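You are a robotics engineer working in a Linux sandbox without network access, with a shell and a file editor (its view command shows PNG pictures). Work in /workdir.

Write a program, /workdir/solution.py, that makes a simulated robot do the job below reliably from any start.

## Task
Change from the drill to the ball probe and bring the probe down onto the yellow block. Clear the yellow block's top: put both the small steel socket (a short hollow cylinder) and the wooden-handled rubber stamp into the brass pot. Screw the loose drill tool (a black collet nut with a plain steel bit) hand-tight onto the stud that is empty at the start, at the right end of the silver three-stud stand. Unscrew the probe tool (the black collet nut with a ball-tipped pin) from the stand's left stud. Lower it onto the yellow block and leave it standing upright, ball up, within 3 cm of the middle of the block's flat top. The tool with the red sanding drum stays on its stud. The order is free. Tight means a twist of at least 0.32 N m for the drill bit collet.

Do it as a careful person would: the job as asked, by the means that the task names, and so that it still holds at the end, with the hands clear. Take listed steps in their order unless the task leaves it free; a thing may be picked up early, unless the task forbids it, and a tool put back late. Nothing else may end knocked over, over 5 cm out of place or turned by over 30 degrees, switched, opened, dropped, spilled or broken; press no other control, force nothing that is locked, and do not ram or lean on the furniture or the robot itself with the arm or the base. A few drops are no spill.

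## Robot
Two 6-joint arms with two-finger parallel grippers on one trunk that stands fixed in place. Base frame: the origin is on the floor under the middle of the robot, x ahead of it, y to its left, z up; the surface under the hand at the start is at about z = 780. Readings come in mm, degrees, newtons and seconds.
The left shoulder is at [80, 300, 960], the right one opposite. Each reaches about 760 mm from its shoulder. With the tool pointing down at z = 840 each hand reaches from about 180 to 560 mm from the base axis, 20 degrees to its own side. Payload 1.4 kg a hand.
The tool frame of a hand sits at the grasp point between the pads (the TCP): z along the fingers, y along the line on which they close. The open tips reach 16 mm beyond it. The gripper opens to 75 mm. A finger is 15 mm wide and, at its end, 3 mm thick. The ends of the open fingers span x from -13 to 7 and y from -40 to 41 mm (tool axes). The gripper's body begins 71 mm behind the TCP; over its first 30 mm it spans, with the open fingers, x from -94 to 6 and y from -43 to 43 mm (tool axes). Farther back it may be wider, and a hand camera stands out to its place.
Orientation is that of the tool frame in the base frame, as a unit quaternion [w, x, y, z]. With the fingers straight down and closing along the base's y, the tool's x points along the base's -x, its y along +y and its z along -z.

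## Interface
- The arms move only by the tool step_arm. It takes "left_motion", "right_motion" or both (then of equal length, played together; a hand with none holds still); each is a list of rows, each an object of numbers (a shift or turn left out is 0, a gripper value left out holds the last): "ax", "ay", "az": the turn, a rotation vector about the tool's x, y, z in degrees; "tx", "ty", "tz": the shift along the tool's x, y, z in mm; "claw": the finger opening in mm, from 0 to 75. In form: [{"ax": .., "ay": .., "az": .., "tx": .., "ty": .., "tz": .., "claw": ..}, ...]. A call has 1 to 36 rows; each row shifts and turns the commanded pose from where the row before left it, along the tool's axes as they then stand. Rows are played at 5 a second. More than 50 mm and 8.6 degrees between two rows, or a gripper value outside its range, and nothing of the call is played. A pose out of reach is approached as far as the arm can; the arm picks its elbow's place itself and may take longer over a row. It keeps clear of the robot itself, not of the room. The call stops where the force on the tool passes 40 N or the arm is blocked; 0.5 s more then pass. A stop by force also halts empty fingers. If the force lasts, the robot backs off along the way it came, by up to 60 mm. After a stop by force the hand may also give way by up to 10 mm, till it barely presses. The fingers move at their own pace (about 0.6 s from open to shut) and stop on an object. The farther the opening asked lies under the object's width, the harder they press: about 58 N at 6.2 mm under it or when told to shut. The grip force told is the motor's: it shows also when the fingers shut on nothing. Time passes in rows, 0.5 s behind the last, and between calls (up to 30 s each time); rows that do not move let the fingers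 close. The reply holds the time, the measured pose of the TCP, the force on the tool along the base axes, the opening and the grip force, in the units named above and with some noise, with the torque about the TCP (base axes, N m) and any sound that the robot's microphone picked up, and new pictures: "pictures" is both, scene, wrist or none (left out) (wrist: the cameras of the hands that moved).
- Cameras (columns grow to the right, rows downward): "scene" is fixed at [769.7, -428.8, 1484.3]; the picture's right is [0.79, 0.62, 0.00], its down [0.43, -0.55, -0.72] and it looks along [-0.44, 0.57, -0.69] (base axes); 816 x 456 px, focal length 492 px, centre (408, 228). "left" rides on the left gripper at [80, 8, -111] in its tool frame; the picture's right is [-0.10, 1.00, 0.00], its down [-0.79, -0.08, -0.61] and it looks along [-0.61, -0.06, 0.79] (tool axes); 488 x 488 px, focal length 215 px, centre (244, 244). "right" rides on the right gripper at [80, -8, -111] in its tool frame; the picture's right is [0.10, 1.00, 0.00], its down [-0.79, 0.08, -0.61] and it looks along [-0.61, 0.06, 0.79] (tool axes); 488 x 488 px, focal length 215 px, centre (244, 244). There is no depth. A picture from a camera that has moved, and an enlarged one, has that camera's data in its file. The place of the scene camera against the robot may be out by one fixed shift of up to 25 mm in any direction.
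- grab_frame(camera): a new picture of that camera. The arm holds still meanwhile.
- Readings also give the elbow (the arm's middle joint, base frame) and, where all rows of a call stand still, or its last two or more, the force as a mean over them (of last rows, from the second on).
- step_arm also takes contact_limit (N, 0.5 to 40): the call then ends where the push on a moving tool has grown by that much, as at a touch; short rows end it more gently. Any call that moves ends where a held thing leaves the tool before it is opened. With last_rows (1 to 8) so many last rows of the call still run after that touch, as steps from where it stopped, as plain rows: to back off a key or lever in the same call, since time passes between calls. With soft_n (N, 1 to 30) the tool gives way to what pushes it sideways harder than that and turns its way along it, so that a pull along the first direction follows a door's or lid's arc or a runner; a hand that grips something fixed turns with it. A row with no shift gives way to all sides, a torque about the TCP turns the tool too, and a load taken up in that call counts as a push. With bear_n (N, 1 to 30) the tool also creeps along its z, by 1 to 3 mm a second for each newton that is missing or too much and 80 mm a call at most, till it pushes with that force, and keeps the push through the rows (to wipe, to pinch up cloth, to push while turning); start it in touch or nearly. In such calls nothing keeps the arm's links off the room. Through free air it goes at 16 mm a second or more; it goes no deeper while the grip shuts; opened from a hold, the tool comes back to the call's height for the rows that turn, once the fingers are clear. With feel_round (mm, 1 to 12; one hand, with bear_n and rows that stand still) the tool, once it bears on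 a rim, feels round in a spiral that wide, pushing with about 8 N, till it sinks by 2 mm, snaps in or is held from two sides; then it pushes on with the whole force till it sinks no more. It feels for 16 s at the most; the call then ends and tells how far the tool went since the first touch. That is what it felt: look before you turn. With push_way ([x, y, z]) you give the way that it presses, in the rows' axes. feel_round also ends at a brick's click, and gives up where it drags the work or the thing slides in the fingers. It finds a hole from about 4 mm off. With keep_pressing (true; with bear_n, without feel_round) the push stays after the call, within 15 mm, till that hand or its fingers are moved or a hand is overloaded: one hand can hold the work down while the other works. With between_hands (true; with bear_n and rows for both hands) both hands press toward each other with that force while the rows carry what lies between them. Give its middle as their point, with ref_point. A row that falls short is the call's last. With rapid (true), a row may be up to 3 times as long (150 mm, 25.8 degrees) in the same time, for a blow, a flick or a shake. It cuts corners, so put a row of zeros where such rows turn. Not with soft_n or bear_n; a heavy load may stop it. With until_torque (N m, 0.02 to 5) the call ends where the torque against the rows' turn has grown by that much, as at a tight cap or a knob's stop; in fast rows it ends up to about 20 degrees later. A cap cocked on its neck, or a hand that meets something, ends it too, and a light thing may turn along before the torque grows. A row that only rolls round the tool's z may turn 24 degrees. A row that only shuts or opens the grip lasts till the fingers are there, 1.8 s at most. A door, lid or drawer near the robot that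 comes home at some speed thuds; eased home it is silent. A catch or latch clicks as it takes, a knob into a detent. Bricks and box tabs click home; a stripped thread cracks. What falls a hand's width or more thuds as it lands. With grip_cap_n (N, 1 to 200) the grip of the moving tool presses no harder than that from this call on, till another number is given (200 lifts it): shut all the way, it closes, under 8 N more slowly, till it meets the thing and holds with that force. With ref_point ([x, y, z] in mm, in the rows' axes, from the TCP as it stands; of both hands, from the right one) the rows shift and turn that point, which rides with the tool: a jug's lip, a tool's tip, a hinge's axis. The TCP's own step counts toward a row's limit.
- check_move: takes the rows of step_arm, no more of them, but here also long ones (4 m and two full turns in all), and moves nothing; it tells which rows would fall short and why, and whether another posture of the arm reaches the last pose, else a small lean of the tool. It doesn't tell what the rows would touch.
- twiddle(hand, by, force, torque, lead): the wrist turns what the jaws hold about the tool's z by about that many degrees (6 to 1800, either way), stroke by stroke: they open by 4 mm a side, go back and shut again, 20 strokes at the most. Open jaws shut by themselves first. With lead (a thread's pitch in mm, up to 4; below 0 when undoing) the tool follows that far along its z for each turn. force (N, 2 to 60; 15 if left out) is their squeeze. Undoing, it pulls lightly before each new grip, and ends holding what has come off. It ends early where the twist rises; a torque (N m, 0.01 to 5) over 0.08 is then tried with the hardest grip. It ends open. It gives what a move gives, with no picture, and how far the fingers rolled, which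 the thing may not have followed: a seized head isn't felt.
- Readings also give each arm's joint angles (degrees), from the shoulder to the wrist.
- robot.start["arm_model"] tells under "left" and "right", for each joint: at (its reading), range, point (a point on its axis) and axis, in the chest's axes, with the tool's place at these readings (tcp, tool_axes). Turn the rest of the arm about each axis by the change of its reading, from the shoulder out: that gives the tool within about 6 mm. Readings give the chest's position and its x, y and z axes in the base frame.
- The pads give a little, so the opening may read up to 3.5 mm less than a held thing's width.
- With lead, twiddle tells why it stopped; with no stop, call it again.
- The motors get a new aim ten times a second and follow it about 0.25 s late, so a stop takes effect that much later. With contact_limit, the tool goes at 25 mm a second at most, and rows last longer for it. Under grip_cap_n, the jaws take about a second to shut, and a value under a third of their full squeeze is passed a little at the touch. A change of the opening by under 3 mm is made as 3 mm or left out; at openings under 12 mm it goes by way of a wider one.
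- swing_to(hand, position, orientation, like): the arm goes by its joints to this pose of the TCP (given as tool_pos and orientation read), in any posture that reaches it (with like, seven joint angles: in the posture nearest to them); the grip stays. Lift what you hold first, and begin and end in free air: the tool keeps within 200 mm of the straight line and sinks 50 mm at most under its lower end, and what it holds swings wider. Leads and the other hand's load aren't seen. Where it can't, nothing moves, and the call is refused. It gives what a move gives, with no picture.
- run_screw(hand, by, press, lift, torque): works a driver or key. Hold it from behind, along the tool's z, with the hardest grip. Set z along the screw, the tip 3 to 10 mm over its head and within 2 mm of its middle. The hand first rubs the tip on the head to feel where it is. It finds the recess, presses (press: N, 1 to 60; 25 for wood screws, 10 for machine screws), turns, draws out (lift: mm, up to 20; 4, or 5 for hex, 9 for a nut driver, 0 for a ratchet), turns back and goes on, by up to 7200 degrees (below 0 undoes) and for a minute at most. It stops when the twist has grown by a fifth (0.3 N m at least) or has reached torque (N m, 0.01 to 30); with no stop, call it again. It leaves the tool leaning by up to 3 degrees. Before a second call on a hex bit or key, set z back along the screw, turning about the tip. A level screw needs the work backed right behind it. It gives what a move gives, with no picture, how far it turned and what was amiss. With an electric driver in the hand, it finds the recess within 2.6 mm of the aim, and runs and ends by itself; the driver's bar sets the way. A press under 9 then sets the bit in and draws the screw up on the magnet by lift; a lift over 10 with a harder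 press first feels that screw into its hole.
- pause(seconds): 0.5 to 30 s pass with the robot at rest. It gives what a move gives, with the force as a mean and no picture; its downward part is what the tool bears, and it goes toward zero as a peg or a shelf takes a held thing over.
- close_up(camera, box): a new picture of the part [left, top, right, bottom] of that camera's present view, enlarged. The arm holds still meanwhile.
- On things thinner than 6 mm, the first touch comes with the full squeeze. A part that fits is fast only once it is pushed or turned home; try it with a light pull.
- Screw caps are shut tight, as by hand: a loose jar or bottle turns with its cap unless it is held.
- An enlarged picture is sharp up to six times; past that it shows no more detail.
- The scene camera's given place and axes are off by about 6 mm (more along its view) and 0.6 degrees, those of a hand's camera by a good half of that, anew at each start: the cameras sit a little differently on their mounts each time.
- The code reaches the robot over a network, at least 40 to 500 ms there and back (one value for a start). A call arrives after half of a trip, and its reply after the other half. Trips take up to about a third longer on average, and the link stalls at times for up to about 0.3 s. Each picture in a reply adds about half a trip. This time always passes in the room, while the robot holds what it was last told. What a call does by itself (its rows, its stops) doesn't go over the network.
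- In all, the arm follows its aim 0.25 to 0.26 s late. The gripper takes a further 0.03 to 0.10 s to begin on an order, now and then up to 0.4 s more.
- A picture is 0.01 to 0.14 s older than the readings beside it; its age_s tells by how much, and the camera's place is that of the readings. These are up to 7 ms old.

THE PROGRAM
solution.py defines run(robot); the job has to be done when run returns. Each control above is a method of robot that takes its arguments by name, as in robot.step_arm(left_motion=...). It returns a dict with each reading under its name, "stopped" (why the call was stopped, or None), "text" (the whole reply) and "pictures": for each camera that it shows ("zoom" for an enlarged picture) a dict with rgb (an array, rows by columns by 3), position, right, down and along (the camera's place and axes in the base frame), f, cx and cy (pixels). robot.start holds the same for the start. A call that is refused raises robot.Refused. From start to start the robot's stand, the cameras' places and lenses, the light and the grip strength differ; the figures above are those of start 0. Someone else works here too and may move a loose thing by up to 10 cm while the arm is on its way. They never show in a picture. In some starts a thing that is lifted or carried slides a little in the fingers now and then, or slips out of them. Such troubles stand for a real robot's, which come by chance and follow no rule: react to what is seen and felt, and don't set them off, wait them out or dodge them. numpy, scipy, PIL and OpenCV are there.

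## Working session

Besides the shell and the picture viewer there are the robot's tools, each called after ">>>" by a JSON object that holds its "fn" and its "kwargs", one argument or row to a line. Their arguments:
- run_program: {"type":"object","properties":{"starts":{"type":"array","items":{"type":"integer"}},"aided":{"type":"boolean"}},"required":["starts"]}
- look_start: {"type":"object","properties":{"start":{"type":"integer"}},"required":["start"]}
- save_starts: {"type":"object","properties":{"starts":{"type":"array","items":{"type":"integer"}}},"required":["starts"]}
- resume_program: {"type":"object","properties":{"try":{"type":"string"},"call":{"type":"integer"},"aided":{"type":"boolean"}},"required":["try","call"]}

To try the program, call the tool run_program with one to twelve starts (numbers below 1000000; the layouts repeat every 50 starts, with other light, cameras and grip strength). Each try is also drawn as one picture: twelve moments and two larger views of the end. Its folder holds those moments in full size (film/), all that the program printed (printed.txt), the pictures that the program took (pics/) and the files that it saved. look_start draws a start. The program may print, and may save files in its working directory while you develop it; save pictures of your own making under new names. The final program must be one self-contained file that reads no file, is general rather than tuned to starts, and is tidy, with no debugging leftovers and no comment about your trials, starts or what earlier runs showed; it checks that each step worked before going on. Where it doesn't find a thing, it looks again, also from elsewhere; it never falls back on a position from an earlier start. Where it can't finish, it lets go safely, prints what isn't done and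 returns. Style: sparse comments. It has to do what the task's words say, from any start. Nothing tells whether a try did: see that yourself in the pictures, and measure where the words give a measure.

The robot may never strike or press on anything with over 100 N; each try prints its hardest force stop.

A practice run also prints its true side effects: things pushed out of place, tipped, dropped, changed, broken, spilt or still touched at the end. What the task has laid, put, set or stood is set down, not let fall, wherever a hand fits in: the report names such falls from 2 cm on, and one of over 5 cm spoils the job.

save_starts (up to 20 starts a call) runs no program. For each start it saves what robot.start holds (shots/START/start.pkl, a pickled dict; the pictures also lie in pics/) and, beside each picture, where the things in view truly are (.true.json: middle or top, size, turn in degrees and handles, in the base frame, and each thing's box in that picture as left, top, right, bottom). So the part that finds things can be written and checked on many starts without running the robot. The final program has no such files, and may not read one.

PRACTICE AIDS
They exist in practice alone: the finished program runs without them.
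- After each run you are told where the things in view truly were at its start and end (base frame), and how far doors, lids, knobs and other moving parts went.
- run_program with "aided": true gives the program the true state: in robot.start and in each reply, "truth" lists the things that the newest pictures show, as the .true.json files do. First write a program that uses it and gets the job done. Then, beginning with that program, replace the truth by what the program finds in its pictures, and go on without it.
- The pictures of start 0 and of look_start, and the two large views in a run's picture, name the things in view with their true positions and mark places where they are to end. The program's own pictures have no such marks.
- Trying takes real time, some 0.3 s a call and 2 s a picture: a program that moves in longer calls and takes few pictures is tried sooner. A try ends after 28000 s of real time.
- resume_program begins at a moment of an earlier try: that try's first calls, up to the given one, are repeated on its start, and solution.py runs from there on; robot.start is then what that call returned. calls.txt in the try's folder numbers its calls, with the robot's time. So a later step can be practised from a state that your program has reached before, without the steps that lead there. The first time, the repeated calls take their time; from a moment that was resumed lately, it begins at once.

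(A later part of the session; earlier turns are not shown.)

```bash
cd /workdir; cat src/a_geom.py src/b_vision.py
```

```text
"""Clears the yellow block into the brass pot, mounts the drill tool and stands the probe tool on the block.

Lengths are in mm and angles in degrees. Things are found by fitting their outlines to the pictures;
the stand serves as the target on which both arms are calibrated.
"""
import itertools
from contextlib import suppress
from typing import NamedTuple

import cv2
import numpy as np
from scipy.optimize import least_squares, minimize
from scipy.spatial import ConvexHull, cKDTree
from scipy.spatial.transform import Rotation

TABLE = 780.0
STRAIGHT_ELBOW = 14.0
X, Y, Z = np.eye(3)


class Trouble(Exception):
    pass


class Moved(Trouble):
    pass


# ---------------------------------------------------------------- geometry

def norm(v):
    return np.linalg.norm(v, axis=-1)


def unit(v):
    return v / np.maximum(norm(v), 1e-9)[..., None]


def turn(vector):
    return Rotation.from_rotvec(np.array(vector, float), degrees=True).as_matrix()


def turn_of(R):
    return Rotation.from_matrix(R).as_rotvec(degrees=True)


def angle(a, b):
    return np.degrees(np.arctan2(norm(np.cross(a, b)), a @ b))


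def swing(a, b):
    return turn(unit(np.cross(a, b)) * angle(a, b))


def wrap(degrees, period=360):
    return (degrees + period / 2) % period - period / 2


def bearing(v):
    return np.degrees(np.arctan2(v[1], v[0]))


def square(axes):
    u, _, vt = np.linalg.svd(np.array(axes, float).T)
    return u @ vt


def aimed(heading, tilt):
    """Hand orientation: fingers down, then tilted forward along the heading."""
    return turn(Z * heading) @ turn(-Y * tilt) @ np.diag([-1.0, 1, -1])


def grid(centre, reach, step):
    k = np.arange(-(reach // step), reach // step + 1) * step
    cells = np.array(list(itertools.product(k, k)), float)
    return cells[norm(cells) <= reach] + np.asarray(centre)[:2]


class Pose:
    def __init__(self, p=(0, 0, 0), R=np.eye(3)):
        self.p, self.R = np.array(p, float), R

    def __matmul__(self, other):
        if isinstance(other, Pose):
            return Pose(self.p + self.R @ other.p, self.R @ other.R)
        return np.asarray(other, float) @ self.R.T + self.p

    def __add__(self, shift):
        return Pose(self.p + shift, self.R)

    @property
    def inv(self):
        return Pose(-self.p @ self.R, self.R.T)

    @property
    def axis(self):
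        return self.R[:, 2]

    def moved(self, twist):
        return Pose(self.p + twist[:3], turn(twist[3:]) @ self.R)

    def twist_to(self, other):
        return np.r_[other.p - self.p, turn_of(other.R @ self.R.T)]

    def turned_about(self, point, vector):
        R = turn(vector)
        return Pose(point + R @ (self.p - point), R @ self.R)


def along(a, b, step):
    n = max(1, round(norm(b - a) / step))
    return a + np.outer((np.arange(n) + 0.5) / n, b - a), np.tile(unit(b - a), (n, 1))


def joined(pieces):
    return [np.concatenate(column) for column in zip(*pieces)]


class Lathe:
    """Solid of revolution from (radius, height) pairs; rings are further circles that show as edges."""

    def __init__(self, profile, rings=()):
        self.profile, self.rings = np.array(profile, float), rings
        self.radius, self.top = self.profile.max(0)
        self.bottom = self.profile[0, 1]

    @staticmethod
    def circle(r, z, step):
        a = np.linspace(0, 2 * np.pi, max(10, int(6.3 * r / step)), endpoint=False)
        return np.c_[r * np.cos(a), r * np.sin(a), 0 * a + z], np.c_[-np.sin(a), np.cos(a), 0 * a]

    def edges(self, eye, step):
        pieces = [self.circle(r, z, step) for r, z in self.rings if eye[2] - z > 0.25 * norm(eye)]
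        away, azimuth = max(norm(eye[:2]), 1e-6), np.arctan2(eye[1], eye[0])
        rim = np.vstack([(0, self.bottom), self.profile, (0, self.top)])
        for before, (r, z), after in zip(rim, rim[1:], rim[2:]):
            (r0, z0), (r1, z1) = (r, z) - before, after - (r, z)
            if r > 0.5:
                P, T = self.circle(r, z, step)
                out, up = P[:, :2] @ eye[:2] / r - r, eye[2] - z
                seen = (z0 * out > r0 * up) ^ (z1 * out > r1 * up)
                pieces.append((P[seen], T[seen]))
            if z1 > 0 and abs(cos := (r + r1 * (eye[2] - z) / z1) / away) < 1:
                for a in azimuth + np.arccos(cos) * np.array([1, -1]):
                    radial = np.array([np.cos(a), np.sin(a), 0])
                    pieces.append(along(r * radial + z * Z, (r + r1) * radial + (z + z1) * Z, step))
        return joined(pieces)

    def hides(self, P, eye):
        way = unit(eye - P)
        middle = (self.top + self.bottom) / 2 * Z - P
        size = np.hypot(self.radius, (self.top - self.bottom) / 2)
        near = norm(np.cross(middle, way)) < size
        start = np.maximum((middle * way).sum(1) - size, 0.6)[near]
        ray = P[near, None] + way[near, None] * (start[:, None] + 2 * size * np.linspace(0, 1, 40) ** 1.5)[..., None]
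        heights = self.profile[:, 1] + 1e-6 * np.arange(len(self.profile))
        hidden = np.zeros(len(P), bool)
        hidden[near] = (norm(ray[..., :2]) < np.interp(ray[..., 2], heights, self.profile[:, 0], 0, 0) - 0.02).any(1)
        return hidden

    def distance(self, P):
        rz = np.c_[norm(P[:, :2]), P[:, 2]]
        rim = np.vstack([(0, self.bottom), self.profile, (0, self.top)])
        side, offset = np.diff(rim, axis=0), rz[:, None] - rim[:-1]
        t = np.clip((offset * side).sum(2) / np.maximum((side ** 2).sum(1), 1e-9), 0, 1)
        gap = norm(offset - t[..., None] * side).min(1)
        return np.where(rz[:, 0] < np.interp(rz[:, 1], *self.profile.T[::-1], 0, 0), -gap, gap)

    def skin(self, step):
        rim = np.vstack([(0, self.bottom), self.profile])
        rings = np.vstack([self.profile] + [along(a, b, step)[0] for a, b in zip(rim, rim[1:])])
        return np.vstack([self.circle(r, z, step)[0] for r, z in rings])


class Cup(Lathe):
    """Open vessel; distances are to its wall."""

    def distance(self, P):
        wall = np.interp(P[:, 2], *self.profile.T[::-1]) - 1
        return np.hypot(norm(P[:, :2]) - wall, np.maximum(P[:, 2] - self.top, 0)) - 1

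    def hides(self, P, eye):
        inside = (norm(P[:, :2]) < np.interp(P[:, 2], *self.profile.T[::-1]) - 1) & (P[:, 2] < self.top - 1)
        crossing = P + (eye - P) * ((self.top - P[:, 2]) / (eye[2] - P[:, 2]))[:, None]
        return np.where(inside, norm(crossing[:, :2]) > self.radius - 3, super().hides(P, eye))


class Hull:
    """Convex solid."""

    def __init__(self, corners):
        self.corners = np.array(corners, float)
        hull = ConvexHull(self.corners)
        self.planes, self.faces = hull.equations, hull.simplices
        self.seams = [(*np.delete(hull.simplices[i], k), i, j)
                      for i, others in enumerate(hull.neighbors) for k, j in enumerate(others) if j > i]

    def edges(self, eye, step):
        facing = self.planes @ np.r_[eye, 1] > 0
        ends = [self.corners[[a, b]] for a, b, i, j in self.seams if facing[i] != facing[j]]
        return joined(along(a, b, step) for a, b in ends if norm(b - a) > 4)

    def hides(self, P, eye):
        height = P @ self.planes[:, :3].T + self.planes[:, 3] + 0.05
        rate = (eye - P) @ self.planes[:, :3].T
        t = -height / np.where(abs(rate) < 1e-9, 1e-9, rate)
        return np.where(rate < 0, t, 0).max(1).clip(0) < np.where(rate >= 0, t, 1).min(1).clip(max=1)

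    def distance(self, P):
        return (P @ self.planes[:, :3].T + self.planes[:, 3]).max(1)

    def skin(self, step):
        points = []
        for a, b, c in self.corners[self.faces]:
            n = int(max(norm(b - a), norm(c - a), norm(c - b)) / step) + 1
            points += [a + (i * (b - a) + j * (c - a)) / n for i in range(n + 1) for j in range(n + 1 - i)]
        points = np.vstack([self.corners, points])
        return points[np.unique((points / step).round(), axis=0, return_index=True)[1]]


def box(low, high, chamfer=0.0):
    middle, half = np.add(high, low) / 2, np.subtract(high, low) / 2
    return Hull([middle + sign * (half - chamfer * (1 - keep))
                 for sign in np.array(list(itertools.product((-1, 1), repeat=3))) for keep in np.eye(3)])


class Hold(NamedTuple):
    """Height of the pads over a thing's footprint, the width between them, and the hand headings that suit if not all do."""
    height: float = 0.0
    width: float = 0.0
    ways: tuple = ()


class Stance(NamedTuple):
    """A way to rest: points that show the thing's colour, its holds, the turns that look different, and its own frame."""
    spots: np.ndarray = np.zeros((0, 3))
    holds: tuple = (Hold(),)
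    yaws: tuple = (0,)
    body: Pose = Pose()


class Thing:
    """Rigid set of shapes. Its pose is that of its footprint; lean is the angle from which it rights itself."""

    def __init__(self, name, parts, colours=(), upright=Stance(), pad=(-1, 0, 10), lean=10, pose=None):
        self.name, self.pose, self.lost = name, pose, False
        self.colours, self.stances, self.pad, self.lean = colours, [upright], np.array(pad, float), lean
        self.parts = [part if isinstance(part, tuple) else (part, np.zeros(3)) for part in parts]
        self.points = np.vstack([shape.skin(7) + at for shape, at in self.parts])
        self.rest(upright)

    def may_lie(self, dip, at, *widths):
        """Adds a stance on the side, tip toward x and dipping that much, with holds across and along the axis at that height."""
        R = turn((90 + dip) * Y)
        body = Pose((-at * R[0, 2], 0, -(self.points @ R[2]).min()), R)
        height = (body @ (at * Z))[2]
        spots = np.array([(x, y, 1.4 * height) for x in (-6, -2, 2, 6) for y in (-2, 2)])
        holds = [Hold(max(height, 10.5), width, (way, way + 180)) for width, way in zip(widths, (0, 90))]
        self.stances.append(Stance(spots, holds, range(0, 360, 15), body))

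    def rest(self, stance):
        self.stance, self.skin, self.hold = stance, stance.body @ self.points, stance.holds[0]
        self.centre = (self.skin.min(0) + self.skin.max(0)) / 2
        self.size = norm(self.skin - self.centre).max()

    @property
    def standing(self):
        return self.stance is self.stances[0]

    @property
    def width(self):
        return self.hold.width

    @property
    def headroom(self):
        """How far the hand has to rise from its grasp to be clear above the thing."""
        return self.skin[:, 2].max() - self.hold.height + 30

    def hides(self, P, eye, pose=None):
        back = ((pose or self.pose) @ self.stance.body).inv
        return np.any([shape.hides(back @ P - at, back @ eye - at) for shape, at in self.parts], axis=0)

    def distance(self, P):
        local = (self.pose @ self.stance.body).inv @ P[norm(P - self.pose @ self.centre) < self.size + 40]
        return min(shape.distance(local - at).min() for shape, at in self.parts) if len(local) else 40.0

    def outline(self, pose, eye, step):
        body = pose @ self.stance.body
        P, T = joined((P + at, T) for shape, at in self.parts for P, T in [shape.edges(body.inv @ eye - at, step)])
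        seen = ~self.hides(body @ P, eye, pose)
        return body @ P[seen], T[seen] @ body.R.T


# ---------------------------------------------------------------- shapes of the parts and of the hand

NUT = [(18.1, 0), (20.8, 2), (20.8, 15.8), (16.9, 22)]
DRILL = Lathe(NUT + [(3, 22), (3, 72), (0, 74)])
PROBE = Lathe(NUT + [(13, 22), (13, 42), (11, 44), (2, 44), (2, 66), (4.8, 70), (3.5, 72.5), (0, 74.5)])
DRUM = Lathe(NUT + [(3, 22), (3, 45), (11, 45), (11, 73), (10, 74)])
STUD = Lathe([(14.75, 16), (14.75, 42)])
PLATE = box((-35, -135, 0), (35, 135, 16), 1.9)
STUD_PITCH, NUT_SEAT = 85.0, 36.0
THREAD, PITCH = 5.5, 1.5
POT = Cup([(36.1, 0), (41.8, 80)], rings=[(41.8, 80), (40, 80)])
POT_FLOOR, STAMP_SEAT = 5.0, 20.0
SOCKET = Lathe([(8.7, 0), (9.2, 0.6), (9.2, 27.3), (8.6, 28)], rings=[(8.6, 28), (6.9, 28)])
STAMP = [box((-13.5, -29, 0), (13.5, 29, 3.5), 0.3), box((-15.6, -30.8, 3), (15.6, 30.8, 17), 1.5),
         Lathe([(8.7, 17), (7.2, 36.6), (12.4, 49.7), (15.5, 58), (15.8, 66.3), (14.3, 70.8), (8.6, 75), (0.6, 78.7)])]

# Finger in the tool frame, y from its pad: the edges that the hand camera sees, and cuts (z, back x, thickness).
FINGER_EDGE = np.array([(7, 21.8, -48), (6.6, 16.9, -35.2), (5.9, 7.4, -10.3), (5.9, 2.7, 15.5), (5.5, 1.6, 16.9),
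                        (4.5, 0.4, 17.2), (-5, 0.2, 17.2), (-12.5, 0, 7.4), (-25.1, 0.6, -5.2), (-46.1, 2, -29.3)])
FINGER_CUTS = [(17, -5.5, 2.5), (-10, -30, 7.5), (-35, -54, 17), (-50, -90, 23), (-71, -94, 27)]
FINGER = [[Hull([(x, side * y, z) for z, back, thick in cuts for x, y in ((6, 0), (6, thick), (back, 0), (back, thick / 2))])
           for cuts in zip(FINGER_CUTS, FINGER_CUTS[1:])] for side in (1, -1)]
PALM = [box((-94, -43, -101), (7, 43, -61)), box((-76, -32, -190), (-12, 32, -101))]
BOOM = [box((-12, -14, -122), (70, 14, -106)), box((66, -24, -136), (102, 24, -98))]


def hand_parts(opening):
    fingers = [(piece, side * opening / 2 * Y) for side, pieces in zip((1, -1), FINGER) for piece in pieces]
    return fingers + [(piece, np.zeros(3)) for piece in PALM]


# ---------------------------------------------------------------- vision

# Ranges of brightness, hue and saturation.
ANY = (-999, 999)
BRICK, BRASS, WOOD = (ANY, (8, 38), (0.36, 9)), (ANY, (58, 100), (0.4, 9)), (ANY, (35, 66), (0.25, 9))
YELLOW, BLACK, STEEL = (ANY, (45, 110), (0.2, 9)), ((-9, 0.1), ANY, (-1, 0.15)), (ANY, ANY, (-1, 0.27))
DARK = ((-9, -0.8), ANY, ANY)


class View:
    """A picture with its camera pose (x right, y down, z along) and what blocks its sight."""

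    def __init__(self, picture, pose=None, grey=np.zeros(3), blockers=()):
        self.pose = pose or Pose(picture["position"], square([picture[k] for k in ("right", "down", "along")]))
        self.f, self.c = picture["f"], np.array([picture["cx"], picture["cy"]]) - 0.5
        self.log = cv2.GaussianBlur(np.log(picture["rgb"].astype(np.float32) + 20), (0, 0), 0.8)
        self.extent = np.array(self.log.shape[1::-1])
        self.grey, self.blockers = grey, list(blockers)

    def project(self, P):
        local = self.pose.inv @ P
        return self.c + self.f * local[..., :2] / np.maximum(local[..., 2:], 1)

    def rays(self, uv):
        return np.concatenate([(uv - self.c) / self.f, np.ones_like(uv[..., :1])], -1) @ self.pose.R.T

    def cast(self, uv, plane):
        rays = self.rays(uv)
        return self.pose.p + rays * ((plane.p - self.pose.p) @ plane.axis / (rays @ plane.axis))[..., None]

    def scale(self, point):
        return self.f / max((point - self.pose.p) @ self.pose.axis, 40)

    def shows(self, P, others=()):
        uv = self.project(P)
        seen = ((uv > 2) & (uv < self.extent - 3)).all(-1)
        for thing in [*self.blockers, *others]:
            seen[seen] = ~thing.hides(P[seen], self.pose.p)
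        return seen

    def sample(self, uv):
        uv = uv.astype(np.float32)
        return cv2.remap(self.log, uv[..., 0], uv[..., 1], cv2.INTER_LINEAR, borderMode=cv2.BORDER_REPLICATE)

    def normals(self, P, T):
        uv = self.project(P)
        t = unit(self.project(P + 0.1 * T) - uv)
        return uv, np.c_[-t[:, 1], t[:, 0]]

    def tones(self):
        """Brightness against the picture's median, hue (0 red, 90 yellow) and saturation."""
        r, g, b = np.moveaxis(cv2.blur(self.log, (3, 3)) - self.grey, -1, 0)
        return g - np.median(g), np.degrees(np.arctan2(g - b, r - g)), np.hypot(r - g, g - b)

    def mask(self, *colours):
        """Pixels that have any of the colours; all pixels if none is given."""
        tones = self.tones()
        inside = [np.all([(tone > low) & (tone < high) for tone, (low, high) in zip(tones, colour)], axis=0)
                  for colour in colours or [(ANY, ANY, ANY)]]
        return np.any(inside, axis=0)

    def edge_maps(self, pixels):
        """Edge strength in eight directions, spread over that many pixels."""
        smooth = cv2.GaussianBlur(self.log, (0, 0), max(0.5, pixels / 5))
        gx, gy = (cv2.Sobel(smooth, -1, *d) * max(1, pixels / 5) / 8 for d in ((1, 0), (0, 1)))
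        across = [np.minimum(norm(gx * np.cos(a) + gy * np.sin(a)) / 0.08, 1) for a in np.arange(8) * np.pi / 8]
        spread = np.ones((2 * int(pixels / 2) + 1,) * 2)
        return np.array([cv2.dilate((across[k] - 0.8 * across[k - 4]).astype(np.float32), spread) for k in range(8)])

    def nearest_edges(self, uv, normal, reach):
        """Offset and weight of the best edge along each normal; edges that run askew do not count."""
        steps = np.arange(-reach - 1, reach + 1.01, 0.5)
        line = uv[:, None] + normal[:, None] * steps[:, None]
        sideways = normal[:, None, ::-1] * (1.5, -1.5)
        profiles = [self.sample(line + k * sideways) for k in (-1, 0, 1)]
        profile, skew = sum(profiles) / 3, norm(profiles[0] - profiles[2])[:, 1:-1] / 3
        slope, steps = norm(profile[:, 2:] - profile[:, :-2]), steps[2:-2]
        before, here, after = slope[:, :-2], slope[:, 1:-1], slope[:, 2:]
        peaks = (here >= before) & (here > after) & (skew[:, 1:-1] < 0.55 * here)
        merit = np.minimum(here, 0.2) * peaks * np.exp(-1.5 * (steps / reach) ** 2)
        best = np.arange(len(uv)), merit.argmax(1)
        a, b, c = before[best], here[best], after[best]
        offset = steps[best[1]] + 0.25 * (a - c) / np.minimum(a - 2 * b + c, -1e-6)
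        found = merit[best] > 0.015
        return np.where(found, offset, 0), np.minimum(b / 0.1, 1) * found


def align(outline, pose, view, sd, reaches, slack=0.35):
    """Fits a pose so that outline(pose) lies on edges; gives it, the share that does and its information."""
    prior, stiffness = pose, np.diag(1 / np.square(sd))
    for reach in reaches:
        P, T = outline(pose)
        if len(P) <= 5:
            return pose, 0.0, stiffness
        scale, local = view.scale(P.mean(0)), pose.inv @ P
        uv, normal = view.normals(P, T)
        pixels = np.clip(reach * scale, 2, 30)
        offset, weight = view.nearest_edges(uv, normal, pixels)
        target = uv + normal * offset[:, None]
        for _ in range(3):
            P = pose @ local
            uv = view.project(P)
            miss = ((target - uv) * normal).sum(1)
            rate = np.stack([((view.project(P + 0.01 * e) - uv) * normal).sum(1) / 0.01 for e in np.eye(3)], 1)
            J = np.c_[rate, np.radians(np.cross(P - pose.p, rate))]
            w = weight / (1 + (miss / (0.4 * pixels)) ** 2) ** 2 / (0.6 * pixels) ** 2
            info = J.T @ (J * w[:, None])
            pose = pose.moved(np.linalg.solve(info + stiffness, stiffness @ pose.twist_to(prior) + J.T @ (w * miss)))
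    return pose, ((abs(miss) < max(1.0, slack * scale)) & (weight > 0.2)).mean(), info


def fit(thing, pose, view, sd, others=(), reaches=(4, 3, 2, 1.2, 0.8)):
    def outline(pose):
        step = max(1.0, 2 / view.scale(pose @ thing.centre), thing.size / 60)
        P, T = thing.outline(pose, view.pose.p, step)
        seen = view.shows(P, others)
        return P[seen], T[seen]

    return align(outline, pose, view, sd, reaches, max(0.35, thing.size / 90))


def lookup(image, uv, *layer):
    u, v = np.moveaxis(uv.round().astype(int), -1, 0)
    h, w = image.shape[-2:]
    return image[(*layer, v.clip(0, h - 1), u.clip(0, w - 1))] * ((u >= 0) & (u < w) & (v >= 0) & (v < h))


def edge_scores(view, maps, P, T, shifts):
    """Mean edge strength under the outline for each shift of it."""
    normal = view.normals(P, T)[1]
    way = np.round(np.arctan2(normal[:, 1], normal[:, 0]) * 8 / np.pi).astype(int) % 8
    return lookup(maps, view.project(P + shifts[:, None]), way).mean(1)


def scan(thing, view, places, attitudes, step, count, mask):
    """The best few poses among all attitudes shifted to all places, by edges and colour."""
    places = places[view.shows(places + attitudes[0] @ thing.centre)]
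    maps, scored = {}, []
    cells = np.unique((places + 25) // 50, axis=0, return_inverse=True)[1].ravel()
    for cell, attitude in itertools.product(np.unique(cells), attitudes):
        here = places[cells == cell]
        colour = lookup(mask, view.project(attitude @ thing.stance.spots + here[:, None])).mean(1)
        here, colour = here[colour > 0.45], colour[colour > 0.45]
        if len(here):
            middle = attitude + here.mean(0)
            pixels = 2 * int(np.clip(step * view.scale(middle.p) / 2 + 0.5, 1, 8)) + 1
            if pixels not in maps:
                maps[pixels] = view.edge_maps(pixels)
            P, T = thing.outline(middle, view.pose.p, max(2.0, thing.size / 20))
            score = edge_scores(view, maps[pixels], P, T, here - here.mean(0)) * (0.5 + colour / 2)
            scored += [(score[i], attitude + here[i]) for i in np.argsort(-score)[:12]]
    best = []
    for _, pose in sorted(scored, key=lambda item: -item[0]):
        gaps = [other.twist_to(pose) for other in best]
        if all(norm(gap[:3]) > 2 * step or norm(gap[3:]) > 20 for gap in gaps):
            best.append(pose)
        if len(best) == count:
            break
    return best


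def detect(thing, view, places, attitudes, step, sd, others=(), colour=(), guesses=(), count=4, shown=0.4):
    """Matches as (share of the outline found, pose, information), the best first."""
    matches, mask = [], view.mask(*colour)
    reaches = [r * max(1, step / 3) for r in (4, 3, 2)] + [2, 1.2, 0.8]
    for guess in [*guesses, *scan(thing, view, places, attitudes, step, count, mask)]:
        pose, share, info = fit(thing, guess, view, sd, others, reaches)
        share *= min(1, view.shows(thing.outline(pose, view.pose.p, thing.size / 15)[0], others).mean() / shown)
        spots = pose @ thing.stance.spots
        if not colour or lookup(mask, view.project(spots[view.shows(spots, others)])).sum() > 0.4 * len(spots):
            matches.append((share, pose, info))
    return sorted(matches, key=lambda match: -match[0]) or [(0.0, None, None)]


def finger_outline(opening):
    lines = [(FINGER_EDGE + opening / 2 * Y) * (1, side, 1) for side in (1, -1)]
    return joined(along(a, b, 1.0) for line in lines for a, b in zip(line, line[1:]))


def find_fingers(view, opening):
    """Shift of the fingers from where a view in the tool frame should show them, and the share of their edges found."""
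    P, T = finger_outline(opening)
    depths = np.arange(-16, 17, 2.0)[:, None] * view.pose.axis
    shifts = ((grid((0, 0), 12, 1.0) @ view.pose.R[:, :2].T)[:, None] + depths).reshape(-1, 3)
    scores = edge_scores(view, view.edge_maps(3), P[::3], T[::3], shifts)
    pose, share, _ = align(lambda pose: (pose @ P, T), Pose(shifts[scores.argmax()]), view, [5] * 3 + [0.01] * 3, (1.5, 1, 0.7, 0.7))
    return pose.p, share


def ring_pixels(view, others):
    """Pixels of long dark grey lines on bright yellow."""
    light, _, saturation = view.tones()
    yellow = view.mask(YELLOW)
    if not yellow.any():
        return np.zeros((0, 2))
    level = np.percentile(light[yellow], 75)
    yellow &= light > level - 0.45
    disc = cv2.getStructuringElement(cv2.MORPH_ELLIPSE, (27, 27))
    dark = cv2.morphologyEx(yellow.astype(np.uint8), cv2.MORPH_CLOSE, disc) > 0
    dark &= (light < level - 0.3) & (saturation < 0.8 * np.median(saturation[yellow]))
    _, labels, stats, _ = cv2.connectedComponentsWithStats(dark.astype(np.uint8))
    uv = np.argwhere(dark & (norm(stats[:, 2:4]) > 60)[labels])[:, ::-1].astype(float)
    return uv[view.shows(view.cast(uv, Pose((TABLE + 55) * Z)), others)]
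```

```bash
cd /workdir; cat src/c_arm.py src/d_cell.py
```

```text
# ---------------------------------------------------------------- arm

NO_ERROR = np.zeros(9)
SLACK = np.array([0.14, 0.7, 0.33, 0.18, 0.13, 0.14])


def upright(grip, place, heading):
    """Hand pose that puts a thing held with that grip on a place."""
    back = grip.inv
    return place @ Pose(R=turn(Z * (heading + 90 - bearing(place.R @ back.R @ Y)))) @ back


class Arm:
    """One arm. Poses are true poses: the readings with the calibrated joint and base errors taken out."""

    def __init__(self, cell, side):
        self.cell, self.side = cell, side
        self.sign = 1 if side == "left" else -1
        model, chest = cell.reading["arm_model"][side], cell.reading["chest position"]
        self.real = norm(np.array(model["axis"])) > 0.5
        self.zero, self.limits, self.axes, points = (np.array(model[k])[self.real] for k in ("at", "range", "axis", "point"))
        self.points, self.axes = points + chest, unit(self.axes)
        self.cross = [np.cross(np.eye(3), axis) for axis in self.axes]
        self.tool = Pose(np.add(model["tcp"], chest), square(model["tool_axes"]))
        self.error, self.lead = NO_ERROR, np.zeros(6)
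        self.wide = View(cell.reading["pictures"][side])
        self.mount = self.pose.inv @ self.wide.pose
        self.lens, self.clarity = self.reported.inv @ self.wide.pose.p, 0.55
        palm = np.median(self.wide.log[-50:-10, 220:268], axis=(0, 1))
        self.grey = palm - palm[1] - (0.03, 0, -0.05)
        self.home, self.away = Pose((290, self.sign * 360, 980), aimed(self.sign * 15, 10)), False
        self.held, self.grip, self.source, self.fixes, self.bodies = None, None, None, [], {}

    def reads(self, key):
        return np.array(self.cell.reading[f"{self.side}_{key}"], float)

    @property
    def reported(self):
        return Pose(self.reads("tool_pos"), Rotation.from_quat(np.roll(self.reads("orientation"), -1)).as_matrix())

    @property
    def joints(self):
        q = self.reads("joint angles")[self.real]
        tool, J = self.forward(q, NO_ERROR)
        return q + J[:3].T @ np.linalg.solve(J[:3] @ J[:3].T + 4 * np.eye(3), self.reads("tool_pos") - tool.p)

    @property
    def opening(self):
        return float(self.reads("grip_width"))

    @property
    def pose(self):
        return self.forward(self.joints)[0]

    @property
    def heading(self):
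        return wrap(bearing(self.pose.R @ Y) - 90)

    def forward(self, q, error=None):
        error = self.error if error is None else error
        link, axes, points = Pose(error[6:]), [], []
        for axis, K, point, a in zip(self.axes, self.cross, self.points, np.radians(q + error[:6] - self.zero)):
            axes.append(link.R @ axis)
            points.append(link @ point)
            R = np.eye(3) + np.sin(a) * K + (1 - np.cos(a)) * K @ K
            link = link @ Pose(point - R @ point, R)
        tool = link @ self.tool
        return tool, np.vstack([np.radians(np.cross(axes, tool.p - points)).T, np.transpose(axes)])

    def solve(self, pose, spare=22.0, q=None):
        """Joint angles for a pose with the elbow bent that much beyond straight, or None."""
        low, high = self.limits[:, 0] + 2, self.limits[:, 1] - 2
        low[2] = STRAIGHT_ELBOW + spare
        weight = np.array([1, 1, 1, 4, 4, 4])
        if q is None:
            q = np.r_[-self.sign * self.heading_to(pose.p), self.zero[1:]]
        for _ in range(16):
            tool, J = self.forward(q)
            miss, J = tool.twist_to(pose) * weight, J * weight[:, None]
            if norm(miss) < 0.03:
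                return q
            step = np.linalg.solve(J.T @ J + 0.002 * np.eye(6), J.T @ miss)
            q = np.clip(q + step * min(1, 30 / abs(step).max()), low, high)
        return None

    def heading_to(self, point):
        return bearing(point - self.points[0])

    def body(self, opening):
        key = round(opening / 2)
        if key not in self.bodies:
            self.bodies[key] = np.vstack([shape.skin(9 if shape in PALM + BOOM else 4) + at
                                          for shape, at in hand_parts(2 * key) + [(shape, 0) for shape in BOOM]])
        return self.bodies[key]

    def gap(self, P, ignore=()):
        return min(40, P[:, 2].min() - TABLE, *(thing.distance(P) for thing in self.cell.things() if thing not in ignore))

    def clearance(self, pose, opening):
        load = [self.grip @ self.held.skin] if self.held else []
        return self.gap(pose @ np.vstack([self.body(opening), *load]))

    def room(self, pose, opening, ignore=()):
        """Clearance of the hand at its work, where the fingers may come nearer to things than the rest."""
        P = self.body(opening)
        fingers = P[:, 2] > -55
        return min(self.gap(pose @ P[fingers], ignore) + 12, self.gap(pose @ P[~fingers], ignore))

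    def choose(self, candidates, opening, ignore=(), rise=25.0, margin=10.0):
        """The best of (cost, pose, ...) that is in reach and free, also that much higher; or None."""
        best = None
        for cost, pose, *rest in sorted(candidates, key=lambda item: item[0]):
            if best and cost > best[0]:
                break
            if (q := self.solve(pose, 19)) is not None and self.solve(pose + rise * Z, 19, q) is not None:
                room = self.room(pose, opening, ignore)
                cost += 2 * max(0, margin + 8 - room) + 0.8 * max(0, STRAIGHT_ELBOW + 42 - q[2])
                if room > margin and (not best or cost < best[0]):
                    best = cost, pose, *rest
        return best

    def play(self, rows, **options):
        reply = self.cell.call("step_arm", **{f"{self.side}_motion": rows}, **options)
        if self.held and self.opening < 10:
            lost, self.held = self.held, None
            lost.pose, lost.lost = self.pose @ self.grip, True
            raise Trouble(f"the {lost.name} slipped out of the fingers")
        return reply["stopped"]

    def follow(self, path, claw=None, lead=True, **options):
        """Runs through joint angles, leading each joint by the slack of its friction; gives the reason if stopped."""
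        rows, q, stopped = [], self.joints, None
        last = self.forward(q + self.lead, NO_ERROR)[0]
        for target in path:
            moves = lead & ((abs(target - q) > 0.1) | ((target - q) * self.lead > 0.9 * SLACK * abs(target - q)))
            self.lead, q = np.where(moves, SLACK * np.sign(target - q), self.lead), np.where(moves, target, q)
            pose = self.forward(target + self.lead, NO_ERROR)[0]
            step, last = last.inv @ pose, pose
            n = int(max(norm(step.p) / 48, norm(turn_of(step.R)) / 8.4)) + 1
            part = turn(turn_of(step.R) / n)
            for k in range(n):
                values = np.r_[step.p / n @ np.linalg.matrix_power(part, k), turn_of(part)]
                rows.append(dict(zip(("tx", "ty", "tz", "ax", "ay", "az"), values.tolist())))
        if claw is not None:
            rows[0]["claw"] = float(np.clip(claw, 0, 75))
        while rows and not stopped:
            stopped, rows = self.play(rows[:36], **options), rows[36:]
        if not stopped:
            self.lead = np.clip(self.lead + path[-1] - self.joints, -SLACK, SLACK)
        return stopped

    def through(self, poses, **options):
        path = [self.joints]
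        for pose in poses:
            path.append(self.solve(pose, 3, path[-1]))
            if path[-1] is None:
                raise Trouble(f"the {self.side} arm does not reach {pose.p.round()}")
        return self.follow(path[1:], **options)

    def line(self, goal, step=15.0, **options):
        start = self.pose
        twist = start.twist_to(goal)
        n = int(max(norm(twist[:3]) / step, norm(twist[3:]) / 6)) + 1
        return self.through([start.moved(twist * (k + 1) / n) for k in range(n)], **options)

    def settle(self, goal, within=1.0, tries=5):
        """Small moves till the hand is that near, twice that in height."""
        for _ in range(tries):
            if norm(self.pose.twist_to(goal) * (1, 1, 0.5, 1, 1, 0.5)) < within or self.line(goal):
                break

    def sink(self, goal):
        """Goes down to a pose without sideways corrections at the end, which would upset the height."""
        self.line(goal + 4 * Z, 5)
        if norm((self.pose.p - goal.p)[:2]) > 2.5:
            self.line(goal + 3 * Z)
        for k in range(4):
            if (left := self.pose.p[2] - goal.p[2]) > 1:
                self.line(self.pose + -min(left, 5) * Z, lead=not k)

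    def feel(self, way, most, first=4.0):
        """Moves up or down by that way, or till it is held back by most mm; gives the way made and that lag."""
        start, sign, asked, made = self.pose.p[2], np.sign(way), 0.0, 0.0
        while made < abs(way) and asked - made < most + 8 * (-sign * self.reads("contact_force")[2] < 3.5):
            step = 4.0 if asked else first
            if self.line(self.pose + sign * step * Z, 5, lead=not asked):
                raise Trouble(f"the {self.side} hand was stopped")
            asked, made = asked + step, sign * (self.pose.p[2] - start)
        return made, asked - made

    def ease(self, lag):
        """Takes a push away without lifting the hand."""
        if lag > 4:
            self.line(self.pose + (lag - 3) * Z, lead=False)

    def upright(self, place, heading):
        return upright(self.grip, place, heading)

    def claw(self, opening, **options):
        self.play([{"claw": float(np.clip(opening, 0, 75))}, {}], **options)

    def above(self, pose, rise):
        """The pose that much higher, drawn in as far as the reach asks."""
        inward = unit((self.points[0] - pose.p) * (1, 1, 0))
        for back in range(0, 200, 8):
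            if self.solve(higher := pose + Z * max(0, rise) + inward * back, 18) is not None:
                return higher
        return pose

    def route(self, goal, opening):
        """The lowest path to the goal that keeps clear of everything, slower where things are near."""
        start, end = self.pose, self.solve(goal, 12)
        if end is None:
            return None
        room = [self.clearance(pose, opening) for pose in (start, goal)]
        best = (-4.0, None)
        for height in [0, *np.arange(min(start.p[2], goal.p[2]) + 25, 1060, 25)]:
            high = [self.solve(self.above(pose, height - pose.p[2]), 3) for pose in (start, goal) if height]
            stops = [self.joints, *high, end]
            if any(q is None for q in stops):
                continue
            path, worst = [], 0.0
            for a, b in zip(stops, stops[1:]):
                t, pose, gap = 0.0, self.forward(a)[0], 10.0
                while t < 1 and worst > best[0] and abs(b - a).max() > 0.3:
                    speed = self.forward(a + t * (b - a))[1] @ (b - a)
                    t = min(1, t + 1 / max(norm(speed[:3]) / np.clip(gap, 10, 32), norm(speed[3:]) / 6))
                    path.append(a + t * (b - a))
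                    pose = self.forward(path[-1])[0]
                    gap = self.clearance(pose, opening)
                    need = min(22, *(r + 0.3 * norm(pose.p - at.p) for r, at in zip(room, (start, goal))))
                    worst = min(worst, gap - need)
                path += path[-1:] * (b is not end)
            if worst > best[0]:
                best = worst, path or [end]
            if worst > -1:
                break
        return best[1]

    def travel(self, goal, claw=None):
        if goal is not self.home:
            self.away = True
            self.cell.other(self).park()
        for _ in range(4):
            if path := self.route(goal, max(self.opening, claw or 0)):
                if not self.follow(path, claw) and norm(self.pose.p - goal.p) < 20:
                    return
            elif self.pose.p[2] < TABLE + 200:
                self.line(self.above(self.pose, 35), 10)
        raise Trouble(f"the {self.side} arm has no free way to {goal.p.round()}")

    def park(self):
        if self.away:
            self.travel(self.home)
        self.away = False

    def look(self, point=None, reach=50.0):
        """A picture from the hand, enlarged to show that much around the point."""
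        for _ in range(3):
            self.wide.pose = self.pose @ self.mount
            picture = self.cell.picture(self.side, self.wide, point, reach)
            if norm(self.reported @ self.lens - picture["position"]) < 1:
                break
            self.cell.call("pause", seconds=0.5)
        pose = self.pose
        blockers = [Thing("hand", hand_parts(self.opening), pose=pose)]
        if self.held:
            self.held.pose = pose @ self.grip
            blockers.append(self.held)
        return View(picture, pose @ self.mount, self.grey, blockers)

    def look_in_hand(self, point, reach):
        view = self.look(self.pose @ point, reach)
        view.pose, view.blockers[0].pose = self.mount, Pose()
        del view.blockers[1:]
        return view

    def calibrate_mount(self):
        """Corrects the camera's place by where it shows the fingers, till they have shown clearly."""
        if self.clarity < 0.85:
            shift, share = find_fingers(self.look_in_hand(np.array([-5, 0, -8]), 85), self.opening)
            if share > self.clarity:
                self.mount, self.clarity = self.mount + -shift, share

    def viewpoint(self, point, distance, zenith, aside=0.0):
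        """A free pose from which the point shows above the fingers, as near to that zenith angle as can be."""
        ahead = min(17, zenith)
        for more, farther in itertools.product(range(0, 64, 4), (0, 40, 90)):
            R = aimed(self.heading_to(point) + aside, zenith + more - ahead)
            pose = Pose(point - R @ (self.mount.p + (distance + farther) * (turn(-ahead * Y) @ Z)), R)
            if self.solve(pose) is not None and self.clearance(pose, 75) > 25:
                return pose
        raise Trouble(f"the {self.side} hand has no view of {np.round(point)}")


# ---------------------------------------------------------------- the work place

SEEN = 0.5
NUT_HOLD = Hold(13, 41.5)


def ring_spots(*circles):
    return np.vstack([Lathe.circle(r, z, 99)[0] for r, z in circles])


class Cell:
    """The robot and what is known of the things in front of it."""

    def __init__(self, robot):
        self.robot, self.reading = robot, dict(robot.start)
        self.scene, self.scene_shift = View(self.reading["pictures"]["scene"]), np.zeros(3)
        self.arms = self.left, self.right = Arm(self, "left"), Arm(self, "right")
        studs = [(STUD, k * STUD_PITCH * Y) for k in (-1, 0, 1)]
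        self.stand = Thing("stand", [PLATE, *studs, (DRUM, NUT_SEAT * Z)], [BRICK], Stance(ring_spots((4, NUT_SEAT + 60))))
        self.stud = Thing("stud", [(STUD, -NUT_SEAT * Z)], [STEEL], Stance(ring_spots((8, -14))))
        self.probe = Thing("probe tool", [PROBE], [BLACK, DARK], Stance(ring_spots((17, 6)), (NUT_HOLD, Hold(33, 26))), lean=25)
        self.drill = Thing("drill tool", [DRILL], [BLACK, DARK], Stance(ring_spots((13, 10)), (NUT_HOLD,)), lean=25)
        self.pot = Thing("brass pot", [POT], [BRASS], Stance(ring_spots((25, 20), (25, 60))))
        self.socket = Thing("socket", [SOCKET], [STEEL], Stance(ring_spots((4, 28)), (Hold(17, 17.8),)))
        wood = np.vstack([ring_spots((8, 62)), [(0, y, 10) for y in range(-24, 25, 6)]])
        self.stamp = Thing("stamp", STAMP, [WOOD], Stance(wood, (Hold(62, 31.5),), range(0, 180, 12)), pad=(-4, 0, 5))
        self.probe.may_lie(12, 9, NUT_HOLD.width)
        self.drill.may_lie(8, 9, NUT_HOLD.width)
        self.socket.may_lie(0, 14, 17.8, 28)
        self.stamp.may_lie(0, 62, 31.5)
        self.block, self.top, self.rim = None, None, None
        self.threaded, self.unscrewed, self.surveys = False, False, 0

    def call(self, control, **arguments):
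        reply = getattr(self.robot, control)(**arguments)
        self.reading.update(reply)
        return reply

    def other(self, arm):
        return self.left if arm is self.right else self.right

    def holder(self, thing):
        return next((arm for arm in self.arms if arm.held is thing), None)

    def things(self):
        known = self.stand, self.probe, self.drill, self.pot, self.socket, self.stamp, self.block
        return [thing for thing in known if thing and thing.pose and not thing.lost and not self.holder(thing)]

    def others(self, thing):
        return [other for other in self.things() if other not in (thing, self.block)]

    def picture(self, camera, wide, point, reach):
        if point is not None:
            half = wide.extent / 2 * np.clip(2 * reach * wide.scale(point) / wide.extent[1], 1 / 6, 1)
            middle = np.clip(wide.project(point), half, wide.extent - half)
            corners = np.r_[middle - half, middle + half].round().astype(int).tolist()
            if half[1] < 0.46 * wide.extent[1]:
                return self.call("close_up", camera=camera, box=corners)["pictures"]["zoom"]
        return self.call("grab_frame", camera=camera)["pictures"][camera]

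    def look(self, point, reach):
        """A picture from the scene camera."""
        view = View(self.picture("scene", self.scene, point - self.scene_shift, reach))
        view.pose = view.pose + self.scene_shift
        return view

    def seat(self, k):
        return self.stand.pose @ Pose((0, k * STUD_PITCH, NUT_SEAT))

    def find_stand(self, view):
        """The stand's pose in a view, with the probe tool still on it, and the information of that fit; or None."""
        if self.stand.pose:
            cells, yaws = grid(self.stand.pose.p, 60, 5), bearing(self.stand.pose.R[:, 0]) + np.arange(-9, 10, 3)
        else:
            cells, yaws = grid(view.cast(view.c - (0, 100), Pose(TABLE * Z)), 350, 5), range(-32, 33, 4)
        full = Thing("stand", [*self.stand.parts, (PROBE, STUD_PITCH * Y + NUT_SEAT * Z)], upright=self.stand.stance)
        places = np.array([(*xy, TABLE + dz) for xy in cells for dz in (-14, 0, 14)])
        attitudes = [Pose(R=turn(Z * yaw)) for yaw in yaws]
        share, pose, info = detect(full, view, places, attitudes, 7, [30] * 3 + [6] * 3, colour=self.stand.colours)[0]
        return (pose, info) if share > SEEN else None

    def sight_stand(self, arm, goal, point=None):
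        """Takes a picture and, if it shows the stand, recalibrates on it."""
        arm.travel(goal)
        arm.calibrate_mount()
        view = arm.look(point, 190)
        if not (found := self.find_stand(view)):
            return False
        pose, info = found
        spread = np.linalg.inv(info / 10 + 1e-6 * np.eye(6)) + np.diag([1.5] * 3 + [0.25] * 3) ** 2
        arm.fixes.append((arm.joints, view.pose.inv @ pose, np.linalg.cholesky(np.linalg.inv(spread)).T))
        self.calibrate(self.stand.pose or pose)
        return True

    def calibrate(self, guess):
        """Solves for the stand's place and both arms' errors so that all sightings agree."""
        def stand(x):
            return Pose((*x[:2], TABLE), turn(Z * x[2]))

        def misses(x):
            rows = []
            for arm, error in zip(self.arms, x[3:].reshape(2, 9)):
                rows.append(error / (0.6, 0.8, 1, 2, 2, 3.5, 4, 4, 5))
                rows += [weight @ stand(x).twist_to(arm.forward(q, error)[0] @ arm.mount @ seen)
                         for q, seen, weight in arm.fixes]
            return np.concatenate(rows)

        x = least_squares(misses, np.r_[guess.p[:2], bearing(guess.R[:, 0]), self.left.error, self.right.error]).x
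        self.left.error, self.right.error = x[3:].reshape(2, 9)
        self.stand.pose = stand(x)
        self.probe.pose = self.seat(1)

    def survey(self):
        """Calibrates each arm on the stand and gives views of the bench behind it."""
        views, aside = [], (0, -14, 14)[self.surveys % 3]
        self.surveys += 1
        for arm in self.arms:
            arm.calibrate_mount()
            if arm.pose.p[2] < TABLE + 150:
                arm.line(arm.above(arm.pose + -40 * X, 60), 30)
            points = [np.array([x, y, TABLE]) for x, y in ((500, 0), (450, 150), (450, -150), (620, 0))]
            if self.stand.pose:
                points.insert(0, self.stand.pose.p + 30 * Z)
            if not any(self.sight_stand(arm, arm.viewpoint(point, 360, 32, aside)) for point in points):
                raise Trouble("the stand was not found")
            point = self.stand.pose.p + 30 * Z
            self.sight_stand(arm, arm.viewpoint(point, 270, 42, aside - 10 * arm.sign), point)
            point = self.stand.pose @ (130, 0, 20)
            self.sight_stand(arm, arm.viewpoint(point, 350, 48 - abs(aside) / 2, aside))
            views.append((arm, arm.joints, arm.look(point + 40 * X, 230)))
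            arm.park()
        if found := self.find_stand(self.look(self.stand.pose.p, 250)):
            self.scene_shift = self.scene_shift + self.stand.pose.p - found[0].p
        for arm, q, view in views:
            view.blockers[0].pose = arm.forward(q)[0]
            view.pose = view.blockers[0].pose @ arm.mount
        return [view for *_, view in views]

    def find_block(self, views):
        """Finds the block's top as the plane on which its black ring agrees between the two views."""
        rings = [ring_pixels(view, self.things()) for view in views]
        if min(map(len, rings)) < 300:
            return False
        middle = np.mean([view.cast(ring, Pose((TABLE + 55) * Z)).mean(0) for view, ring in zip(views, rings)], axis=0)
        trees = [cKDTree(ring) for ring in rings]

        def plane(x):
            return Pose((*middle[:2], x[0]), turn((*x[1:], 0)))

        def gaps(x):
            return np.concatenate([trees[1 - k].query(views[1 - k].project(views[k].cast(rings[k][::5], plane(x))))[0] for k in (0, 1)])

        guesses = itertools.product(TABLE + np.arange(20, 110, 4.0), (-4, 0, 4), (0,))
        best = minimize(lambda x: np.log1p(gaps(x) ** 2 / 4).mean(), min(guesses, key=lambda x: gaps(x).clip(max=8).mean()), method="Powell")
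        top, agree = plane(best.x), gaps(best.x) < 2
        if agree.mean() < 0.6:
            return False
        ring = top.inv @ np.vstack([view.cast(ring[::5], top) for view, ring in zip(views, rings)])[agree]
        outline = cv2.convexHull(ring[:, :2].astype(np.float32))
        moments = cv2.moments(outline)
        centre = np.array([moments["m10"], moments["m01"], 0]) / moments["m00"]
        self.top, self.rim = top @ Pose(centre), outline[:, 0] - centre[:2].astype(np.float32)
        edge = cv2.approxPolyDP(self.rim, 2, True)[:, 0]
        corners = [self.top @ np.c_[edge + unit(edge) * wider, np.full(len(edge), z)] for wider, z in ((16, 0), (32, -15), (38, -70))]
        self.block = Thing("yellow block", [Hull(np.vstack(corners))], pose=Pose())
        return True

    def inside_ring(self, point):
        return cv2.pointPolygonTest(self.rim, (self.top.inv @ point)[:2].tolist(), True)

    def in_pot(self, pose):
        return bool(self.pot.pose) and norm((pose.p - self.pot.pose.p)[:2]) < POT.radius - 5

    def on_stand(self, pose):
        return any(norm(pose.p - self.seat(k).p) < 12 for k in (-1, 1))

    def is_free(self, thing, place, gap=2):
        return all(other.distance(place @ thing.skin) > gap for other in self.others(thing))

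    def play_of(self, thing, pose):
        """How far a thing may be turned from a pose, about x, y and z."""
        askew = not thing.standing or thing is self.stamp and self.in_pot(pose)
        tilt = 0.01 if self.on_stand(pose) else 6 if askew else 1
        return tilt, tilt, 15 if len(thing.stance.yaws) > 1 else 0.01

    def grounds(self, thing, near, reach, step):
        """The surfaces on which a thing may rest, each with its places around a point."""
        def places(plane):
            return plane @ np.pad(grid(plane.inv @ near, reach, step), ((0, 0), (0, 1)))

        def over_block(P):
            return np.array([self.inside_ring(p) for p in P])

        table = Pose(TABLE * Z)
        yield table, (P := places(table))[over_block(P) < -35]
        if thing is not self.pot:
            yield self.top, (P := places(self.top))[over_block(P) > -15]
        if thing in (self.drill, self.probe) and thing.standing:
            seat = self.seat(1 if thing is self.probe else -1) + THREAD * Z
            yield seat, (P := places(seat))[norm(P - seat.p) < 8]
        if thing is self.stamp and self.pot.pose:
            seat = self.pot.pose + STAMP_SEAT * Z
            yield seat, (P := places(seat))[norm(P - seat.p) < 18]

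    def spot(self, thing, view, near, reach, stances):
        """Where a view may show the thing, as (share, pose, stance), the best first."""
        matches, before = [], thing.stance
        for stance in stances:
            thing.rest(stance)
            step = float(np.clip(reach / 25, 1.5, thing.size / 7))
            for plane, places in self.grounds(thing, near, reach, step):
                others = self.others(thing) + [self.block] * (plane is not self.top)
                attitudes = [Pose(R=plane.R @ turn(Z * yaw)) for yaw in stance.yaws]
                sd = [15, 15, 1, *self.play_of(thing, plane)]
                if len(places):
                    found = detect(thing, view, places, attitudes, step, sd, others, thing.colours, count=6, shown=0.7)
                    matches += [(share, pose, stance) for share, pose, _ in found
                                if share > 0.3 and (self.in_pot(pose) or self.on_stand(pose) or self.is_free(thing, pose, -4))]
        thing.rest(before)
        return sorted(matches, key=lambda match: -match[0])

    def refind(self, thing, view, pose, reach, depth=2.5):
        """The share of the thing's outline that a view shows within reach of a pose, and its pose there."""
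        step = max(1.5, reach / 12)
        places = np.array([(*xy, dz) for xy in grid((0, 0), reach, step) for dz in (-1.6 * depth, 0, 1.6 * depth)])
        sd = [8, 8, depth, *self.play_of(thing, pose)]
        attitudes = [pose @ Pose(R=turn(Z * yaw)) for yaw in (range(-36, 37, 12) if sd[5] > 1 else [0])]
        others = [other for other in self.others(thing) if other is not self.stand or not self.on_stand(pose)]
        return detect(thing, view, places, attitudes, step, sd, others, guesses=[pose], count=5)[0][:2]
```

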